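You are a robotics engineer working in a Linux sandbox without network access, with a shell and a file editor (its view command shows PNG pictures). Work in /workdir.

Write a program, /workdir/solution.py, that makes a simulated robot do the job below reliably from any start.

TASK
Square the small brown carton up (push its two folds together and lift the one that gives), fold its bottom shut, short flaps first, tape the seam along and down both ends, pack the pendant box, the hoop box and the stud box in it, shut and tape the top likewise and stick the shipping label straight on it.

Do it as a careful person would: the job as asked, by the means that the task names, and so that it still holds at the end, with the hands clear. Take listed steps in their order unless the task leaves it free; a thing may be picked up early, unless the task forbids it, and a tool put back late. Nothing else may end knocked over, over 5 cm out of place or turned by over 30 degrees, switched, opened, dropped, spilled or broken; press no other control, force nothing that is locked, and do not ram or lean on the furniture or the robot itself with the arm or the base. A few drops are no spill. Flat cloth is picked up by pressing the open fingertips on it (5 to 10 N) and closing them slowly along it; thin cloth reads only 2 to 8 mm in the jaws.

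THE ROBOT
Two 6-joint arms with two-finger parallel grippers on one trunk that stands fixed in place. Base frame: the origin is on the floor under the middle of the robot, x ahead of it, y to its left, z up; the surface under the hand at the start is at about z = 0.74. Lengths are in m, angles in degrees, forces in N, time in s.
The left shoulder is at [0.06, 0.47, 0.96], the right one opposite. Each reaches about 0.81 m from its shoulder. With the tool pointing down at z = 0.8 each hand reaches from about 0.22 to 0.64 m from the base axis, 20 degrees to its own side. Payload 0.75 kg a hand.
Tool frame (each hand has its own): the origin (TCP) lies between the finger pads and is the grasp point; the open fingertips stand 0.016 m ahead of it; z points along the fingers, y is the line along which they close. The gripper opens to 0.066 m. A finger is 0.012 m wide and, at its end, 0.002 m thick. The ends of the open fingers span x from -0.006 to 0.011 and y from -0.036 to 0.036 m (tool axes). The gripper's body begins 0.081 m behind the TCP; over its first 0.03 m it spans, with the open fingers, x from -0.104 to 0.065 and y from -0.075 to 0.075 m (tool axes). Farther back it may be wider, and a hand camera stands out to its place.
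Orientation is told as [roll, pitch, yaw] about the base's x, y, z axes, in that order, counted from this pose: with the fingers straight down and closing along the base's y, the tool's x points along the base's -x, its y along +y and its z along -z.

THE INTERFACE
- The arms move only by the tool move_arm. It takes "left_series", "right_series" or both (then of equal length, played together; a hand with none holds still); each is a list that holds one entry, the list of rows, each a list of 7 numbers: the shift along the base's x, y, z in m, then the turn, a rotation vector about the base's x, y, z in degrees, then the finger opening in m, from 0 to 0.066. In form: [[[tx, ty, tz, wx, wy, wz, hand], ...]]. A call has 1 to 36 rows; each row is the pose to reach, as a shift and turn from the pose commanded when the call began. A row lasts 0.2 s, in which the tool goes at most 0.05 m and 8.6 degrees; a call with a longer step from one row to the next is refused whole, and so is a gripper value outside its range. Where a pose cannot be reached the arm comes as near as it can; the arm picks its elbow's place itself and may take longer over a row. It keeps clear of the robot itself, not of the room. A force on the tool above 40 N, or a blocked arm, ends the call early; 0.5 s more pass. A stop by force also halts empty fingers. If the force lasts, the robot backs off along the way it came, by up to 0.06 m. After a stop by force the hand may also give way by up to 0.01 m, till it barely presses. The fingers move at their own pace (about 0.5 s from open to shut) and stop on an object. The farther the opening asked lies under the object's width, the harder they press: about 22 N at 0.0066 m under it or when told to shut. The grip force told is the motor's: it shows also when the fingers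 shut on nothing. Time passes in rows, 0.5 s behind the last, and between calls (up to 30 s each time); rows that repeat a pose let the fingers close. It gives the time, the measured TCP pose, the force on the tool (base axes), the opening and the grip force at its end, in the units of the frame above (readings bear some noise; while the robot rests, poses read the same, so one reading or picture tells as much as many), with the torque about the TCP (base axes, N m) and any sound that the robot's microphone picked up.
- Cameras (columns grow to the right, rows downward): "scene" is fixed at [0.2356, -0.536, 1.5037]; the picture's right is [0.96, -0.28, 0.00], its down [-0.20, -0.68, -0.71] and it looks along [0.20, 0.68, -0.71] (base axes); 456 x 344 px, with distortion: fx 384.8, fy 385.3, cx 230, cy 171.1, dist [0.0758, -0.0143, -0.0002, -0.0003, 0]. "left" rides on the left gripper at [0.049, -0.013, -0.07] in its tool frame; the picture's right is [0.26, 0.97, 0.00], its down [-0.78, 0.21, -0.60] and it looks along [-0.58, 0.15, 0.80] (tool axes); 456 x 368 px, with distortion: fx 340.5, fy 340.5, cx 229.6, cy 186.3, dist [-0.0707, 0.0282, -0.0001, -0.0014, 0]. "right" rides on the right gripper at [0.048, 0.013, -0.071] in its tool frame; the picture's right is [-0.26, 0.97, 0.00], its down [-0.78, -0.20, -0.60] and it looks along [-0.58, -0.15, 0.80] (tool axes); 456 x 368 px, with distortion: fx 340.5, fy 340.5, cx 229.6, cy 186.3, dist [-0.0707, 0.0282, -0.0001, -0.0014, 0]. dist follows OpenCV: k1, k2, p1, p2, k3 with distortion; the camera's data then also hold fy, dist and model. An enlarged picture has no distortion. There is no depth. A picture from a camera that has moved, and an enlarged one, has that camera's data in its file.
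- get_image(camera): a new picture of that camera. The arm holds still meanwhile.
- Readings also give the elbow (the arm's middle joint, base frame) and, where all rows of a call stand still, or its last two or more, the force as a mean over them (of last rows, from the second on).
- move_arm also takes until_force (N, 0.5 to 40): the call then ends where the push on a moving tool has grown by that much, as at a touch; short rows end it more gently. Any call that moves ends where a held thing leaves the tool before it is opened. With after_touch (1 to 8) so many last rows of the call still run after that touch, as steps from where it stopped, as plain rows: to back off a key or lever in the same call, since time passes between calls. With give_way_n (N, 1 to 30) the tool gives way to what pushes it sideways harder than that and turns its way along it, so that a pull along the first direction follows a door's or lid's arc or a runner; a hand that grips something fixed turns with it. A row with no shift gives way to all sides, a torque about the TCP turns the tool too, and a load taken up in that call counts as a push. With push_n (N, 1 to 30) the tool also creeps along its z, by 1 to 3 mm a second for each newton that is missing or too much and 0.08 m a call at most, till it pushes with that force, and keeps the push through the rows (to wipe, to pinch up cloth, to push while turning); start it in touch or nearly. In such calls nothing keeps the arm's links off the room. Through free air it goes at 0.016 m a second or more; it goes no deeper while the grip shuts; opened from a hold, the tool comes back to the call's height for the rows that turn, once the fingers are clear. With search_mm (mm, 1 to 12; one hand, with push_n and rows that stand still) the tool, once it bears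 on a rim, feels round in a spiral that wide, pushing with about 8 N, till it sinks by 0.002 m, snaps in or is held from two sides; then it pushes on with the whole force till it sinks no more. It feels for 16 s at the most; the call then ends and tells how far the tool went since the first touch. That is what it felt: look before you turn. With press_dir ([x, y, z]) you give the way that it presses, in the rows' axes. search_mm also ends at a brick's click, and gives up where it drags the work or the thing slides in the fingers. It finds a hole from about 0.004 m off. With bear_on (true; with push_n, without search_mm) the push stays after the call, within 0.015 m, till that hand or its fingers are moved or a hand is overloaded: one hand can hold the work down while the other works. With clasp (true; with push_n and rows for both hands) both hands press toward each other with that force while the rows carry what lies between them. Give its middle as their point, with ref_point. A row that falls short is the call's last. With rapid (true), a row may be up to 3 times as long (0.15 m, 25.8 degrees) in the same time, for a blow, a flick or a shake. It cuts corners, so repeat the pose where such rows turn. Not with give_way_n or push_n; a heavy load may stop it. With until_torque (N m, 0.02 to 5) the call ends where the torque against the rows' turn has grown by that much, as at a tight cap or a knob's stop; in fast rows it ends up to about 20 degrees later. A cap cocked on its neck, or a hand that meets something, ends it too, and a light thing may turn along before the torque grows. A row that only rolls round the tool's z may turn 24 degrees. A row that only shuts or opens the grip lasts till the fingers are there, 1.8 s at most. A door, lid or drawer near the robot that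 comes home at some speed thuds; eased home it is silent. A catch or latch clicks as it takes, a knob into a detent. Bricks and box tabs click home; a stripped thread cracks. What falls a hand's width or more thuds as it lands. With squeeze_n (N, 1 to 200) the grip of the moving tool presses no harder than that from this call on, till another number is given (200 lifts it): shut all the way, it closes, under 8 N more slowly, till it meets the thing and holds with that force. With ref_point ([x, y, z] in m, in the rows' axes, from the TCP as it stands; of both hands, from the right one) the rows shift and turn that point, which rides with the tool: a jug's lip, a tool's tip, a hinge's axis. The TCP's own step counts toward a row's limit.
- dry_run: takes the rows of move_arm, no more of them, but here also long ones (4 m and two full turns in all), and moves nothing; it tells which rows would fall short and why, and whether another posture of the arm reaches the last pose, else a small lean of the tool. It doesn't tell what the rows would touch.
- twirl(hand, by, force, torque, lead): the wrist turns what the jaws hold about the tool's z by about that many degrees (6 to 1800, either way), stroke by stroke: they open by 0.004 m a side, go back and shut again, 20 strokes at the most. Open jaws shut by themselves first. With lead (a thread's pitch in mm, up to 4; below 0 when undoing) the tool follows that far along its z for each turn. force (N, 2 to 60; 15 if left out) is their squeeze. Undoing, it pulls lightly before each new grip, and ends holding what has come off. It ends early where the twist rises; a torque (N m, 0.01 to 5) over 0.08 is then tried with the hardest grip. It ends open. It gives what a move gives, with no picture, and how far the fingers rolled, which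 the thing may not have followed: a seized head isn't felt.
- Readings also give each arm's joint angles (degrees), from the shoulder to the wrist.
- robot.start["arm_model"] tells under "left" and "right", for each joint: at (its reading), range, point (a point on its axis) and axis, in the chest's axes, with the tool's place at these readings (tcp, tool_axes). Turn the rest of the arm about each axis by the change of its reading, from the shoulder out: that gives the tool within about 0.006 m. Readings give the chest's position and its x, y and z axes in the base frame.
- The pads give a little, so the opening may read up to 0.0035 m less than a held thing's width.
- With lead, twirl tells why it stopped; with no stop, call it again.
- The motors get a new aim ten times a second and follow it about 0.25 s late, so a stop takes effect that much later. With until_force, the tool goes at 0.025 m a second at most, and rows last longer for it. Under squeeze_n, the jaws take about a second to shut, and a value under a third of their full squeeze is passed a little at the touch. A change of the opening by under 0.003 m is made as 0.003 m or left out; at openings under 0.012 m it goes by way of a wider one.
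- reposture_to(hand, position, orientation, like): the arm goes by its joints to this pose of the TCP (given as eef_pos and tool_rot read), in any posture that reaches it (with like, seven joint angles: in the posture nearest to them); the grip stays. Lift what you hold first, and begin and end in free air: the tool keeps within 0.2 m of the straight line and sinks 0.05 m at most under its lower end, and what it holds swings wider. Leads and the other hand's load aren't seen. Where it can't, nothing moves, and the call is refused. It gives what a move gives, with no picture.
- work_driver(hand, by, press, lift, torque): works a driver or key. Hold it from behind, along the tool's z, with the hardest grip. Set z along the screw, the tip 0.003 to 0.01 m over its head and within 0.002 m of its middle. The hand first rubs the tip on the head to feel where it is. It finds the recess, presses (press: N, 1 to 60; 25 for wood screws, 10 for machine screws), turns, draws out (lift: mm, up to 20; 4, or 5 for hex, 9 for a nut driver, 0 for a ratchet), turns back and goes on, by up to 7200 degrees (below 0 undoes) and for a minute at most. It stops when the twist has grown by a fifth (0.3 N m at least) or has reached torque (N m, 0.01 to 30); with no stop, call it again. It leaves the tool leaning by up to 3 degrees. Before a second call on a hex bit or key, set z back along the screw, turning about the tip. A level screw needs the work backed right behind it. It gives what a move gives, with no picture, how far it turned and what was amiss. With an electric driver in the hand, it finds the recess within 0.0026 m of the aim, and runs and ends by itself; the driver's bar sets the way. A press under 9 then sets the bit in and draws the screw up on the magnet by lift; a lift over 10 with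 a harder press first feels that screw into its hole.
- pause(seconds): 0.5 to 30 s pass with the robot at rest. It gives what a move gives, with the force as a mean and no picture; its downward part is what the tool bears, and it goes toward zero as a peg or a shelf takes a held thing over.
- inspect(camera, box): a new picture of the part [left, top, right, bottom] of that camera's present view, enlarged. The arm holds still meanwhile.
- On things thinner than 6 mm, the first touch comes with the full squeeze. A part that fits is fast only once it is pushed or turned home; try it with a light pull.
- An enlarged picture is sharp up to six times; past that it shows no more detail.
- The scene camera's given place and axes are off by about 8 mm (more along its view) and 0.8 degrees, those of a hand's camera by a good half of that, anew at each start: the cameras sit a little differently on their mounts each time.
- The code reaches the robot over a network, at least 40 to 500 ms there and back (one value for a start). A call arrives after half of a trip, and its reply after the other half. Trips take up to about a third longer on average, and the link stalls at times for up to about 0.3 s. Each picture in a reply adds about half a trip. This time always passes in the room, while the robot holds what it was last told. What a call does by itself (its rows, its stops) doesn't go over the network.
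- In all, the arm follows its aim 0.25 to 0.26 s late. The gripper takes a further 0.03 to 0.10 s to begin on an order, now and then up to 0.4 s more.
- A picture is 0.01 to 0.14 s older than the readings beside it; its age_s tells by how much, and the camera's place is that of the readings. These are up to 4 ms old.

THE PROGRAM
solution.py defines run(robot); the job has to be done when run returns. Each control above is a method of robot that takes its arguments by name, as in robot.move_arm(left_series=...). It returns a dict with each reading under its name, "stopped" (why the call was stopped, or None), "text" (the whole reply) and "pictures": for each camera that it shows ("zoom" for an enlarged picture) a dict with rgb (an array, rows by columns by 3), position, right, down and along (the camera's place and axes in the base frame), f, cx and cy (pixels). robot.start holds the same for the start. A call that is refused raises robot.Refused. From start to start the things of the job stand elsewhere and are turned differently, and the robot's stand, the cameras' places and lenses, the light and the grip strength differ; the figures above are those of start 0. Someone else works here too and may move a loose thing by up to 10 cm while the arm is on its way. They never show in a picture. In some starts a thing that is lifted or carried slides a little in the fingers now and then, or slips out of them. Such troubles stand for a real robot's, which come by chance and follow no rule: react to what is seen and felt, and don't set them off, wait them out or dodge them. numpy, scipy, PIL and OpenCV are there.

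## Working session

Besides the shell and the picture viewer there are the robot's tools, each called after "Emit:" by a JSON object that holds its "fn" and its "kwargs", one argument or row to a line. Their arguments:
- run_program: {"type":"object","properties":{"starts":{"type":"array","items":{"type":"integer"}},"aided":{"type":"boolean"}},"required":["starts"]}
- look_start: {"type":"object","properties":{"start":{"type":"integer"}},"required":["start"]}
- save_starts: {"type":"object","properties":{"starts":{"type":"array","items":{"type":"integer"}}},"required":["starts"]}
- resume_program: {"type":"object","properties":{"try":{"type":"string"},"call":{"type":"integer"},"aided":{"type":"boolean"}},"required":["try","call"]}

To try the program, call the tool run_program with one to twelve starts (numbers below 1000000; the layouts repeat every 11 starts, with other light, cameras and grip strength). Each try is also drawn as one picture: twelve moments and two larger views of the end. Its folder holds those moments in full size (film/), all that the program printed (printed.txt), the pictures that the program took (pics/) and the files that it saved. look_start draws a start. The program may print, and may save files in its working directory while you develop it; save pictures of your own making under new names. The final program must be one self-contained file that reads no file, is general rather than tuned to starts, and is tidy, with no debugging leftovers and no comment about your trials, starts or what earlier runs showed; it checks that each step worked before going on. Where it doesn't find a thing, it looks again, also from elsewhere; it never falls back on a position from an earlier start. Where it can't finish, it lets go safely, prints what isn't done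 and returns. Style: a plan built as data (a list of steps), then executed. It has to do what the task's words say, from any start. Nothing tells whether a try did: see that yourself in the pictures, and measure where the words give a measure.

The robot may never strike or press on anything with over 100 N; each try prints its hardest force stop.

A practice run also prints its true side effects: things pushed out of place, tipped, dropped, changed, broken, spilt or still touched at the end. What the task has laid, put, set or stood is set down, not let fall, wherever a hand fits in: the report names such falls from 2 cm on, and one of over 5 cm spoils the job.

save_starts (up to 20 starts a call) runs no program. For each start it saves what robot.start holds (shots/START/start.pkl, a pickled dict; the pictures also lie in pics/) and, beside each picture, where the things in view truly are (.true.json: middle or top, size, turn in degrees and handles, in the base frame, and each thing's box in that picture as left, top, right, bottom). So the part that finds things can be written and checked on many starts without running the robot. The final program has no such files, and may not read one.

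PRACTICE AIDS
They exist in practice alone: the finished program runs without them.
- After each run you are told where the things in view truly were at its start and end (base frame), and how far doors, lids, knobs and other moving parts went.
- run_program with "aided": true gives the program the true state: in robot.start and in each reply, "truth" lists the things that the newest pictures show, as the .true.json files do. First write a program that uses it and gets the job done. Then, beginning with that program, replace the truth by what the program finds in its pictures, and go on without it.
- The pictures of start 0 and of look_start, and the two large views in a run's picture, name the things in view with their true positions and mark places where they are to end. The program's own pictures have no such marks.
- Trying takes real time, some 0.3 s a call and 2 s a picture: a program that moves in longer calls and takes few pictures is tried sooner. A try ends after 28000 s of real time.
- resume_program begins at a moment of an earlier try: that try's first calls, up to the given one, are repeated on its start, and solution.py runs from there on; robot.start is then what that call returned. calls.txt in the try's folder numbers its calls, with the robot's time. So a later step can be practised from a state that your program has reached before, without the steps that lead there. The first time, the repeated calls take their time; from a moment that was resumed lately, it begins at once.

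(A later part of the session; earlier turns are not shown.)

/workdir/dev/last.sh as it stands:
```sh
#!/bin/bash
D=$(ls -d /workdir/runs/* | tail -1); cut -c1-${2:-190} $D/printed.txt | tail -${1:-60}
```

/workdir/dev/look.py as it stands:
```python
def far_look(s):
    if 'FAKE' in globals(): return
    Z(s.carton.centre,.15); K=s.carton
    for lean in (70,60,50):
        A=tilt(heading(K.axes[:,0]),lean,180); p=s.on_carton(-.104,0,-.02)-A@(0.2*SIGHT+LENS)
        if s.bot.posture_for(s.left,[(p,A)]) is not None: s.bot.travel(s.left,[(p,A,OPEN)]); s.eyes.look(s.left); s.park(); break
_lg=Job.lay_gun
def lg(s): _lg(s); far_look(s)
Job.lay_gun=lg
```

```bash
cd /workdir; dev/last.sh 150 190 | head -90
```

```text
resumed 085_start16/mark_22_82 0.03
  f43 carton slr q0.59 [ 0.34  -0.015] [-90, 91, 3, -1, 2, 1] err [2, 3, 0, 1, 3, -1, 1, 1] 1s
  f44 carton slr q0.58 [0.361 0.157] [-104, 91, 2, 0, 2, 1] err [0, 0, 0, 1, 2, 0, 1, 1] 3s
  f45 carton slr q0.61 [0.364 0.159] [-104, 91, 4, -2, 2, 0] err [2, 2, 0, 1, 4, -2, 1, 0] 1s
  f46 carton slr q0.62 [0.358 0.155] [-104, 91, 4, 0, 2, 0] err [0, 0, -1, 1, 4, 0, 1, 0] 3s
  f47 carton slr q0.60 [0.359 0.156] [-103, 91, 4, 0, 2, 0] err [1, 0, 0, 1, 4, 0, 1, 0] 1s
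  f48 carton slr q0.62 [0.357 0.155] [-104, 91, 3, 0, 3, 0] err [0, 0, 0, 1, 3, 0, 2, 0] 3s
== 23 ('place_for_folding',) done: call 659 t 890
  f49 carton slr q0.52 [0.358 0.156] [-104, 91, 2, 2, 2, 0] err [1, 1, 0, 1, 2, 2, 1, 1] 1s
 676 fold_s:43 l [0.381 0.256 0.937] lag [-1  0  1] F [2 2 3] w 0.0399 r [0.334 0.054 0.935] lag [ 0 -2 -1] F [-4 -7  3] w 0.0396 | c [0.357 0.155 0.787] yaw -103 phi 90 bB:90 lB:90 rB:90
 678 fold_s:44 l [0.377 0.216 0.847] lag [ 5 -1  6] F [4 2 0] w 0.0399 r [0.34  0.099 0.847] lag [-2  4  6] F [-1 -2 -1] w 0.0396 | c [0.352 0.14  0.787] yaw -104 phi 90 bB:90 lB:90 lt:81 rB
 682 settle(3) {l [0.372 0.217 0.841] lag [ 3 -3  5] F [ 5 -2  0] w 0.0399: array([0.372, 0.217, 0.841]), r [0.341 0.095 0.84 ] lag [0 1 1] F [ 4  2 -1] w 0.0396: array([0.343, 0.095, 0.841]
== 24 ('fold_short_flaps',) done: call 684 t 931
 685 hold_s:55 l [0.381 0.238 0.893] lag [3 0 2] F [-1 -2 -5] w 0.0399 | c [0.352 0.14  0.787] yaw -104 phi 90 bB:90 lB:90 lt:50 rB:90 rt:91
 687 hold_s:56 l [0.387 0.269 0.952] lag [2 1 1] F [-1  0 -5] w 0.0399 | c [0.352 0.14  0.787] yaw -104 phi 90 bB:90 lB:90 lt:50 rB:90 rt:91
  f50 carton slr q0.55 [0.354 0.139] [-104, 90, 49, 90, 1, 0] err [1, 0, 0, 0, -1, 0, 0, 1] 1s
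 696 hold_s:60 l [0.404 0.146 0.903] lag [3 2 1] F [ 1 -1  3] w 0.0657 | c [0.352 0.139 0.787] yaw -104 phi 90 bB:90 fB:90 lB:90 lt:50 rB:90 rt:89
 698 hold_s:61 l [0.4   0.129 0.847] lag [2 0 6] F [ 1  2 11] w 0.0654 | c [0.353 0.139 0.788] yaw -104 phi 90 bB:90 fB:90 lB:90 lt:91 rB:90 rt:91
 700 hold_s:62 r [0.327 0.028 0.89 ] lag [ 0  1 -1] F [ 4  7 -4] w 0.0396 | c [0.352 0.139 0.787] yaw -104 phi 90 bB:90 fB:90 lB:90 lt:93 rB:90 rt:93
 702 hold_s:63 r [ 0.315 -0.021  0.93 ] lag [1 1 1] F [ 4  6 -4] w 0.0396 | c [0.352 0.139 0.787] yaw -104 phi 90 bB:90 fB:90 lB:90 lt:93 rB:90 rt:93
  f51 carton sr q0.61 [0.353 0.138] [-104, 90, 93, 91, 1, 1] err [1, -1, 0, 0, -1, -3, 0, 1] 1s
== 25 ('hold_short_flaps',) done: call 706 t 955
   why: right 11 of 11 q [ 78.  45.  64. -82.  53. -77.] [ 90.  53.  72. -71.  68. -65.] {'stand': (-11, 7, 10)}
   why: right 11 of 11 q [ 78.  45.  64.  98. -68. 103.] [ 90.  53.  72. 109. -53. 115.] {'stand': (-11, 7, 10)}
STOP ('fold_long_flaps',) Failed('the right hand has no posture for [0.232 0.119 0.946]') h_close.py:85 <string>:191 a_motion.py:366
  c [0.352 0.139 0.787] yaw -104 phi 90 bB:90 lB:90 lt:94 rB:90 rt:93
```

```bash
cd /workdir; wc -l src/*.py dev/*.py; cat dev/x.py
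```

```text
   428 src/a_motion.py
   205 src/b_sight.py
   157 src/c_fit.py
   213 src/d_things.py
   149 src/e_job.py
    65 src/f_boxes.py
    87 src/g_erect.py
   103 src/g_move.py
   101 src/h_close.py
   163 src/i_tape.py
    54 src/j_pack.py
   101 src/k_label.py
    26 src/y_plan.py
   206 dev/aid.py
     5 dev/cal.py
    28 dev/data.py
    68 dev/fake.py
    12 dev/fakes.py
    27 dev/finds.py
     8 dev/k1.py
    12 dev/lay.py
     9 dev/look.py
    14 dev/mont.py
    16 dev/rect.py
    11 dev/stiff.py
    17 dev/t5.py
     8 dev/x.py
    32 dev/x049.py
    16 dev/x055.py
    22 dev/x057.py
    19 dev/x065.py
    17 dev/x068.py
  2399 total
Dev.show=(); exec(open('/workdir/dev/look.py').read()); Dev.verbose=('fold_short_flaps','hold_short_flaps','fold_long_flaps')
for nm in ('take_label','stick_label'):
    def wrap_(f):
        def g(s):
            f(s)
            if 'FAKE' not in globals(): Z(s.label.centre if f.__name__=='take_label' else s.carton.centre,.14); s.eyes.look(s.way[0]); L_(); C()
        return g
    setattr(Job,nm,wrap_(getattr(Job,nm)))
```

```bash
cd /workdir; cat src/a_motion.py
```

```text
import functools
import itertools
import re

import cv2
import numpy as np
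from scipy.optimize import least_squares
from scipy.sparse import coo_matrix
from scipy.sparse.csgraph import connected_components
from scipy.spatial.transform import Rotation

# ---------------------------------------------------------------- geometry

TABLE = 0.74
X, Y, UP = np.eye(3)
DOWN = np.diag([-1.0, 1.0, -1.0])   # the tool's axes with the fingers straight down
OPEN = 0.066                        # widest opening of the fingers
TIP = 0.016                         # the fingertips stand this far ahead of the TCP


class Failed(Exception):
    """A step did not work out."""


def turn(vector):
    return Rotation.from_rotvec(np.radians(vector)).as_matrix()


def turn_of(matrix):
    return np.degrees(Rotation.from_matrix(matrix).as_rotvec())


def spin(angle):
    c, s = cos(angle), sin(angle)
    return np.array([[c, -s, 0], [s, c, 0], [0, 0, 1]])


def pitch(angle):
    c, s = cos(angle), sin(angle)
    return np.array([[c, 0, s], [0, 1, 0], [-s, 0, c]])


def cos(angle):
    return np.cos(np.radians(angle))


def sin(angle):
    return np.sin(np.radians(angle))


def atan(y, x):
    return np.degrees(np.arctan2(y, x))


def wrap(angle, period=360):
    return (angle + period / 2) % period - period / 2


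def norm(vector):
    return np.linalg.norm(vector, axis=-1)


def unit(vector):
    return np.asarray(vector, float) / norm(vector)[..., None]


def heading(vector):
    return atan(vector[1], vector[0])


def toward(angle):
    return np.array([cos(angle), sin(angle), 0])


def at_height(point, z):
    return np.array([point[0], point[1], z])


def arc(angle, along, radius):
    """The point at that angle above a level direction."""
    return radius * (cos(angle) * along + sin(angle) * UP)


def frame(z, x):
    z = unit(z)
    x = unit(x - z * (x @ z))
    return np.column_stack([x, np.cross(z, x), z])


def tilt(course, lean, roll=0):
    """The tool leaning from straight down to point along a course; roll 0 has the camera below."""
    return spin(course) @ pitch(-lean) @ DOWN @ spin(roll)


def by_tip(tip, axes, opening=None):
    """The pose that puts the fingertips at a place."""
    return tip - TIP * axes[:, 2], axes, opening


# ---------------------------------------------------------------- arms

JOINTS = [0, 1, 3, 4, 5, 6]                         # the readings that belong to real joints
UPPER_ARM, FOREARM, WRIST = (0.0596, 0.3), 0.3, 0.1997
LAG = np.array([.25, .68, .55, .22, .18, .35])      # degrees that friction holds each joint back
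STIFFNESS = np.array([55, 300, 265, 48, 48, 10])  # N m for each radian
# Balls that fill the hand, in the tool's axes: x, y, z and radius. The first six move with the fingers.
GRIPPER = np.array([(0, 0, .008, .008), (0, 0, .008, .008), (.004, -.002, -.022, .012), (.004, .002, -.022, .012),
                    (.008, -.007, -.052, .015), (.008, .007, -.052, .015), (0, -.057, -.095, .02), (0, .057, -.095, .02),
                    (0, 0, -.1, .035), (.046, 0, -.082, .022), (-.095, 0, -.118, .026), (-.055, 0, -.135, .022),
                    (0, 0, -.15, .036), (0, 0, -.2, .04)])
NOTHING = np.zeros((0, 4))


class Hand:
    """One arm. p, R, w and q are what is wanted of it, pos and rot where it truly is."""

    def __init__(self, bot, side):
        self.bot, self.side = bot, side
        self.sign = 1 if side == 'left' else -1
        model = bot.last['arm_model'][side]
        self.shoulder = np.add(model['point'][1], bot.last['chest position'])
        self.limits = np.array(model['range'])[JOINTS] + [2, -2]
        self.offset = np.zeros(6)       # true joint angles less their readings
        self.sag = np.zeros(6)          # readings less the command, at rest
        self.way = np.zeros(6)          # the sense in which each joint last turned
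        self.load = NOTHING             # balls that fill what the hand holds
        self.w = float(np.clip(self.width, 0, OPEN))
        self.halt()

    def reading(self, name):
        return np.array(self.bot.last[f'{self.side}_{name}'])

    @property
    def width(self):
        return self.reading('gripper_width')

    @property
    def force(self):
        return self.reading('ft_force')

    @property
    def q_read(self):
        return self.reading('joint angles')[JOINTS]

    @property
    def pose_read(self):
        return self.reading('eef_pos'), Rotation.from_euler('xyz', self.reading('tool_rot'), True).as_matrix() @ DOWN

    @property
    def pos(self):
        return self.pose_read[0] + self.fk(self.q_read + self.offset)[0] - self.fk(self.q_read)[0]

    @property
    def rot(self):
        return self.fk(self.q_read + self.offset)[1]

    @property
    def lag(self):
        return self.pos - self.p

    def chain(self, q):
        base = spin(-self.sign * q[0])
        elbow = self.shoulder + base @ pitch(q[1]) @ [UPPER_ARM[0], 0, UPPER_ARM[1]]
        fore = base @ pitch(q[1] + q[2])
        return elbow, elbow + FOREARM * fore[:, 2], fore @ spin(-self.sign * q[3]) @ pitch(q[4]) @ spin(-self.sign * q[5])

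    def fk(self, q):
        _, wrist, axes = self.chain(q)
        return wrist + WRIST * axes[:, 2], axes

    def postures(self, p, axes):
        """The joint angles that reach a pose."""
        d = p - WRIST * axes[:, 2] - self.shoulder
        upper, kink = np.hypot(*UPPER_ARM), atan(*UPPER_ARM)
        c = (d @ d - upper ** 2 - FOREARM ** 2) / (2 * upper * FOREARM)
        if not -0.88 < c < 0.995:
            return []
        bend = np.degrees(np.arccos(c))
        lift = atan(np.hypot(d[0], d[1]), d[2]) - atan(FOREARM * sin(bend), upper + FOREARM * c) - kink
        m = (spin(heading(d)) @ pitch(lift + bend + kink)).T @ axes
        a, b, g = atan(m[1, 2], m[0, 2]), atan(np.hypot(m[0, 2], m[1, 2]), m[2, 2]), atan(m[2, 1], -m[2, 0])
        both = [np.array([-self.sign * heading(d), lift, bend + kink,
                          wrap(k - self.sign * a), s * b, wrap(k - self.sign * g)]) for k, s in ((0, 1), (180, -1))]
        return [q for q in both if np.all((q > self.limits[:, 0]) & (q < self.limits[:, 1]))]

    def follow(self, q, poses):
        """The joint angles along a path, as far as the arm gets without a change of posture."""
        path = []
        for pose in poses:
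            near = [s for s in self.postures(pose[0], pose[1]) if abs(s - q).max() < 50]
            if not near:
                break
            q = near[0]
            path.append(q)
        return path

    def pressing(self, pose, force, point):
        """The pose to aim at, so that the soft arm stands at a pose and pushes with a force at a point."""
        q = min(self.postures(*pose[:2]), key=lambda q: abs(q - self.q).max(), default=None)
        if q is None:
            return pose
        lever = (point - pose[0]) @ pose[1]
        moved = np.array([p + axes @ lever for p, axes in map(self.fk, q + np.degrees(np.eye(6) / 1000))])
        return (*self.fk(q + np.degrees(1000 * (moved - point) @ force / STIFFNESS)), *pose[2:])

    def balls(self, q):
        """Balls that fill the forearm, the hand and its load: their middles for each row of joint angles, and radii."""
        q = np.atleast_2d(q) * [-self.sign, 1, 1, -self.sign, 1, -self.sign]
        upper, fore = (Rotation.from_euler('ZY', np.c_[q[:, 0], bend], True) for bend in (q[:, 1], q[:, 1] + q[:, 2]))
        elbow = self.shoulder + upper.apply([UPPER_ARM[0], 0, UPPER_ARM[1]])
        arm = elbow[:, None] + fore.apply(UP)[:, None] * np.linspace(0, FOREARM, 7)[:, None]
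        held = np.vstack([GRIPPER, self.load]) + [0, 0, WRIST, 0]
        held[:6, 1] += np.tile([-0.5, 0.5], 3) * self.width
        axes = (fore * Rotation.from_euler('ZYZ', q[:, 3:], True)).as_matrix()
        hand = arm[:, -1:] + held[:, :3] @ axes.transpose(0, 2, 1)
        return np.concatenate([hand, arm[:, :-1]], 1), np.r_[held[:, 3], [0.035] * 6]

    def halt(self):
        """Takes the place where the arm stands for its command."""
        self.command, self.way = self.pose_read, np.zeros(6)
        self.p, self.R, self.q = self.pos, self.rot, self.q_read + self.offset

    def aim(self, q, way):
        return q - self.offset + LAG * way - self.sag

    def trim(self):
        """At rest in free air, what is left between the wanted and the reached angles is sag."""
        if abs(self.q[4]) > 8:
            self.sag = np.clip(self.sag + self.q_read + self.offset - self.q, -4, 4)


def densify(start, poses, step, swing):
    """Fills in rows between poses for one or both hands; None keeps the value before."""
    now, rows = list(start), []
    for k in range(max(map(len, poses))):
        goals = [[a if b is None else b for a, b in itertools.zip_longest(c, track[min(k, len(track) - 1)])]
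                 for c, track in zip(now, poses)]
        turns = [turn_of(g[1] @ c[1].T) for c, g in zip(now, goals)]
        n = max(max(norm(g[0] - c[0]) / step, norm(t) / swing) for c, g, t in zip(now, goals, turns))
        n = max(1, int(np.ceil(n - 1e-6)))
        for f in np.arange(1, n + 1) / n:
            rows.append([(c[0] + (g[0] - c[0]) * f, turn(t * f) @ c[1], c[2] + (g[2] - c[2]) * f)
                         for c, g, t in zip(now, goals, turns)])
        now = goals
    return list(zip(*rows))


class Block:
    """An upright box that the arms keep clear of."""

    def __init__(self, centre, size, top, yaw=0):
        self.centre, self.half, self.top, self.axes = at_height(centre, 0), np.array(size) / 2, top, spin(yaw)

    def distance(self, points):
        beside = abs((points - self.centre) @ self.axes)[..., :2] - self.half
        return np.maximum(beside.max(-1), points[..., 2] - self.top)


class Bot:
    """Moves the two arms in true coordinates."""

    def __init__(self, robot):
        self.robot, self.last, self.heard = robot, robot.start, ''
        self.left, self.right = self.hands = Hand(self, 'left'), Hand(self, 'right')
        self.blocks = {'table': Block((1, 0), (1.7, 3), TABLE), 'stand': Block((0, 0), (0.356, 1.3), 0.833)}

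    def call(self, name, **arguments):
        reply = getattr(self.robot, name)(**arguments)
        if 'left_eef_pos' in reply:
            self.last = reply
        self.heard += ' '.join(re.findall(r'heard: (.*)', reply['text']))
        return reply

    def play(self, tracks, step=0.035, swing=6.5, free=False, **options):
        """Takes one or both hands through poses (place, axes, opening). Tells whether they got through."""
        hands = list(tracks)
        dense = densify([(h.p, h.R, h.w) for h in hands], [tracks[h] for h in hands], step, swing)
        rows = {h: self.rows(h, poses) for h, poses in zip(hands, dense)}
        for first in range(0, len(dense[0]), 36):
            part = {h: rows[h][first:first + 36] for h in hands}
            series = {f'{h.side}_series': [[[*map(float, p - h.command[0]), *map(float, turn_of(R @ h.command[1].T)),
                                             float(np.clip(pose[2], 0, OPEN))] for (p, R), pose, *_ in part[h]]]
                      for h in hands}
            reply = self.call('move_arm', **series, **options)
            for h in hands:
                h.command, (h.p, h.R, h.w), h.q, h.way = part[h][-1]
            if reply['stopped'] or any('out of reach' in key for key in reply):
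                row = re.search(r'row (\d+)', reply['stopped'] or '')
                for h in hands:
                    h.w = part[h][min(int(row[1]), len(part[h])) - 1 if row else -1][1][2]
                    h.halt()
                return False
        if free:
            for h in hands:
                h.trim()
        return True

    @staticmethod
    def rows(hand, poses):
        path = hand.follow(hand.q, poses)
        if len(path) < len(poses):
            raise Failed(f'the {hand.side} hand cannot reach {np.round(poses[len(path)][0], 3)}')
        rows, last, way, (p, axes) = [], hand.q, hand.way, hand.command
        for pose, q in zip(poses, path):
            way, last = np.clip(way + (q - last) / 0.06, -1, 1), q
            goal = hand.fk(hand.aim(q, way))
            shift, swing = goal[0] - p, turn_of(goal[1] @ axes.T)
            p = p + shift * min(1, 0.049 / (norm(shift) + 1e-9))
            axes = turn(swing * min(1, 8.4 / (norm(swing) + 1e-9))) @ axes
            rows.append(((p, axes), pose, q, way))
        return rows

    def go(self, hand, *poses, **options):
        return self.play({hand: poses}, **options)

    def fly(self, hand, *poses, **options):
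        return self.play({hand: poses}, free=True, **options)

    def shift(self, hand, vector, **options):
        return self.go(hand, (hand.p + vector,), **options)

    def grip(self, hand, opening, **options):
        return self.go(hand, (None, None, opening), **options)

    def settle(self, goals, most=0.02):
        """Aims beyond the goals till the hands are truly there."""
        for _ in range(3):
            if max(norm(h.pos - goal) for h, goal in goals.items()) > 0.0015:
                self.play({h: [(goal + np.clip(h.p - h.pos, -most, most),)] for h, goal in goals.items()})

    def track(self, hand, poses, most=0.015, **options):
        """Goes from pose to pose, making up at each for what the hand fell short at the one before."""
        lead = np.zeros(3)
        for p, *rest in poses:
            self.go(hand, (p + lead, *rest), **options)
            lead = np.clip(lead - 0.8 * (hand.pos - p), -most, most)

    def clearance(self, hand, q, ignore=()):
        """For each row of joint angles, the distance from the things round the arm."""
        middles, radii = hand.balls(q)
        return np.min([block.distance(middles) - radii for name, block in self.blocks.items() if name not in ignore], (0, 2))

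    def apart(self, hand, q):
        """For each row of joint angles, the distance from the other arm."""
        other = self.hands[hand is self.left]
        (middles, radii), (others, their_radii) = hand.balls(q), other.balls(other.q)
        return (norm(middles[:, :, None] - others) - radii[:, None] - their_radii).min((1, 2))

    def posture_for(self, hand, poses, ignore=(), margin=0.008):
        """Joint angles at the first pose from which the arm can go through all poses, or None."""
        dense = densify([(poses[0][0], poses[0][1], 0)], [poses], 0.03, 8)[0]
        best = None, -np.inf
        for q in hand.postures(*poses[0][:2]):
            path = np.array(hand.follow(q, dense))
            if len(path) == len(dense) and self.clearance(hand, path, ignore).min() > margin:
                room = min((path - hand.limits[:, 0]).min(), (hand.limits[:, 1] - path).min())
                score = min(room, 20) + min(abs(path[:, 4]).min(), 15) - abs(q - hand.q).sum() / 40
                if room > 5 and path[:, 2].min() > 30 and score > best[1]:
                    best = q, score
        return best[0]

    def travel(self, hand, poses, ignore=(), margin=0.008):
        """Brings the hand through free air to the first of the poses, in a posture that suits them all."""
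        goal = self.posture_for(hand, poses, ignore, margin)
        if goal is None:
            raise Failed(f'the {hand.side} hand has no posture for {np.round(poses[0][0], 3)}')
        if len(poses[0]) > 2 and poses[0][2] is not None and abs(poses[0][2] - hand.w) > 0.002:
            self.grip(hand, poses[0][2])
        self.move_joints(hand, goal)

    def move_joints(self, hand, goal):
        """Goes by the joints, and by way of two other postures where the direct way is not free.
        A hand with a load keeps pointing downward."""
        def room(q):
            middles = hand.balls(q)[0]
            hanging = middles[:, 13, 2] - middles[:, 12, 2] + 0.015 if len(hand.load) else 1
            return np.minimum(np.minimum(self.clearance(hand, q), self.apart(hand, q) - 0.01), hanging)

        def score(corners):
            path = np.vstack([np.linspace(a, b, int(abs(b - a).max() / 4) + 2) for a, b in zip(corners, corners[1:])])
            near_ends = [left + abs(path - end).max(1) / 1500 for left, end in zip(at_ends, corners[[0, -1]])]
            short = (room(path) - np.min(near_ends, 0).clip(max=0.03)).min()
            return min(short, 0) - abs(np.diff(corners, axis=0) * [1, 1, 1, 0.4, 0.6, 0.3]).sum() / 40000, short

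        at_ends, chance = room([hand.q, goal]) - 0.004, np.random.default_rng(0)
        best = np.array([hand.q, goal])
        result = score(best)
        if result[1] < 0:
            best = np.linspace(hand.q, goal, 4)
            for number in range(900):
                corners = (np.linspace(hand.q, goal, 4) if number < 150 else best).copy()
                corners[1:3] += chance.normal(0, 1, (2, 6)) * [20, 20, 20, 30, 25, 30] * chance.choice([0.15, 0.4, 1.2])
                corners[1:3] = np.clip(corners[1:3], np.r_[-60, -60, 30, hand.limits[3:, 0] + 6], np.r_[110, 60, 150, hand.limits[3:, 1] - 6])
                result, best = max((result, best), (score(corners), corners), key=lambda pair: pair[0])
                if number > 300 and result[1] >= 0:
                    break
        if result[1] < -0.018:
            raise Failed(f'the {hand.side} arm finds no free way')
        for a, b in zip(best, best[1:]):
            for q in np.linspace(a, b, int(abs(b - a).max() / 70) + 2)[1:]:
                self.hop(hand, q)
        hand.trim()

    def hop(self, hand, q):
        way = np.clip(hand.way + (q - hand.q) / 0.06, -1, 1)
        aim = np.clip(hand.aim(q, way), *hand.limits.T)
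        p, axes = hand.fk(aim)
        try:
            self.call('reposture_to', hand=hand.side, position=p.tolist(), like=np.insert(aim, 2, 0).tolist(),
                      orientation=Rotation.from_matrix(axes @ DOWN).as_euler('xyz', True).tolist())
        except self.robot.Refused as refusal:
            if abs(q - hand.q).max() < 12:
                raise Failed(f'the {hand.side} arm cannot move on: {refusal}')
            self.hop(hand, (hand.q + q) / 2)
            return self.hop(hand, q)
        hand.command, hand.q, hand.way = (p, axes), q, way
        hand.p, hand.R = hand.fk(q)

    def touch(self, hand, direction, distance):
        """Steps along a direction till something stands in the way."""
        push = -hand.force @ direction
        for _ in range(int(distance / 0.003)):
            before = hand.pos
            self.shift(hand, 0.003 * direction)
            push, earlier = -hand.force @ direction, push
            if (hand.pos - before) @ direction < 0.0006 and push > earlier + 3:
                return True
        return False
```

```bash
cd /workdir; cat src/g_move.py; cat src/y_plan.py
```

```text
# ---------------------------------------------------------------- carrying the carton

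LIFT = 0.018    # the carton is carried this far over the table


def rolled(place, angle):
    """A stop for the carton on the table, rolled from its side onto its top flaps (90) or its bottom (-90):
    its middle, its axes (along, bottom to top, across) and the hands' lean toward its top."""
    height = (LONG_RIM + (FLAP if angle > 0 else CARD / 2)) * abs(sin(angle)) + (HALF_WIDE + CARD) * cos(angle)
    return at_height(place, TABLE + height), spin(place[2]) @ turn(-angle * X), np.interp(angle, [-90, 0], [-20, 15])


def carried(stops):
    """From the first of the stops to the last, by way of all of them lifted."""
    return [stops[0], *[(middle + LIFT * UP, *rest) for middle, *rest in stops], stops[-1]]


class Carrying(Bench):
    def at_end(self, hand, stop, gap=HALF_LONG + CARD, offset=0.0, up=0.0):
        middle, axes, lean = stop
        tip = middle + axes @ [-hand.sign * gap, 0, offset] + up * UP
        return by_tip(tip, axes @ frame([hand.sign * cos(lean), sin(lean), 0], -Y), OPEN)

    def clasp(self, thing, route, offset=0.0):
        """Clasps the carton by its ends between the spread fingertips of both hands, and takes it along a route."""
        def pose(hand, stop, gap, up=0.0):
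            return self.at_end(hand, stop, gap, offset, up)

        def both(stops, gap, up=0.0, **options):
            self.bot.play({hand: [pose(hand, stop, gap, up) for stop in stops] for hand in self.hands}, **options)

        wall = HALF_LONG + CARD
        for _ in range(4):
            stops = route()
            for hand in self.hands:
                self.bot.travel(hand, [pose(hand, stops[0], wall + 0.06, 0.04), *[pose(hand, stop, wall) for stop in stops]],
                                [thing.name, 'label', 'tape gun'], 0.002)
            self.find(thing)
            if all(norm(pose(hand, route()[0], wall + 0.06, 0.04)[0] - hand.p) < 0.02 for hand in self.hands):
                break
        first, *stops = route()
        both([first], wall + 0.04, free=True)
        both([first], wall + 0.022, free=True, step=0.01)
        both([first], wall - 0.011, free=True, step=0.008)
        tips = [hand.pos + TIP * hand.rot[:, 2] for hand in self.hands]
        gap = (tips[1] - tips[0]) @ first[1][:, 0] / 2
        for hand in self.hands:
            hand.p = pose(hand, first, gap)[0]
        both(stops[:-1], gap, step=0.015, swing=5)
        both(stops[-1:], gap, step=0.004)
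        both(stops[-1:], gap + 0.022, step=0.006, free=True)
        both(stops[-1:], wall + 0.05, 0.03, step=0.012, free=True)

    def work_place(self):
        """Where both hands reach all flaps and the gun can pass: x, y and yaw."""
        return np.array([max(0.4, self.edge + 0.125), 0.145, -104])

    def stand_up(self):
        """Stands the open carton on its top flaps, with its bottom up."""
        blank, place = self.blank, self.work_place()

        def route():
            middle = blank.centre + CARD * UP + arc(blank.values[3], blank.axes[:, 0], HALF_WIDE)
            start = np.array([max(middle[0], 0.335), place[1], -90])
            return carried([(middle, blank.axes, 15), *[rolled(start + (place - start) * angle / 90, angle) for angle in range(0, 91, 10)]])

        self.clasp(blank, route, 0.022)
        self.carton.values = np.r_[place, 90, 0, 0, 0, 0]
        self.find(self.carton)

    def turn_over(self):
        """Turns the carton onto its taped bottom. Its open flaps swing away from the robot, short of the label."""
        carton, (near, far) = self.carton, np.minimum(self.label.tip[0] - np.array([0.155, 0.11]), 0.37)

        def place(angle):
            return np.array([np.interp(angle, [-70, -20], [far, near]), 0.09, -94])

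        self.clasp(carton, lambda: carried([rolled(carton.values, 90), *[rolled(place(angle), angle) for angle in range(90, -91, -10)]]))
        carton.legs, carton.values = False, np.r_[place(-90), 90, 0, 0, 0, 0]
        self.find(carton)

    def shove(self, place):
        """Sets the carton down elsewhere, the same way up."""
        carton, angle = self.carton, 90 if self.carton.legs else -90
        self.clasp(carton, lambda: carried([rolled(carton.values, angle), rolled(place, angle)]))
        carton.values = np.r_[place, carton.values[3:]]
        self.find(carton)

    def keep_at(self, place, leeway):
        for _ in range(3):
            if np.any(abs(self.carton.values[:3] - place) > leeway):
                self.shove(place)

    def place_for_folding(self):
        self.keep_at(self.work_place(), [0.02, 0.025, 7])

    def place_for_taping(self):
        self.keep_at(self.work_place() + [-0.005, -0.04, 3], [0.02, 0.018, 6])

    def place_for_packing(self):
        self.keep_at(np.array([np.clip(self.label.tip[0] - 0.11, self.edge + 0.07, 0.37), -0.02, -90]), [0.02, 0.02, 7])


# ---------------------------------------------------------------- the plan

class Job(Erecting, Taping, Packing, Labelling):
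    pass


FOLD = [('place_for_folding',), ('fold_short_flaps',), ('hold_short_flaps',), ('fold_long_flaps',)]
TAPE = [('place_for_taping',), ('take_gun',), ('raise_gun',), ('hold_top', 0), ('start_tape',), ('run_tape',), ('end_tape',), ('lay_gun',)]
STAGES = [
    ('find the things', [('survey',)]),
    ('set the boxes aside', [('clear_boxes',)]),
    ('square the carton up', [('slide_blank',), ('lift_fold',), ('overbend',)]),
    ('stand the carton bottom up', [('stand_up',)]),
    ('fold the bottom shut', FOLD),
    ('tape the bottom', TAPE),
    ('turn the carton over', [('turn_over',), ('place_for_packing',)]),
    ('pack the pendant box', [('pack', 'pendant box', 1)]),
    ('pack the hoop box', [('pack', 'hoop box', -1)]),
    ('pack the stud box', [('pack', 'stud box', 0)]),
    ('fold the top shut', FOLD),
    ('tape the top', TAPE),
    ('stick the label on', [('place_for_label',), ('take_label',), ('stick_label',)]),
]
PLAN = [(what, *step) for what, steps in STAGES for step in steps]
```

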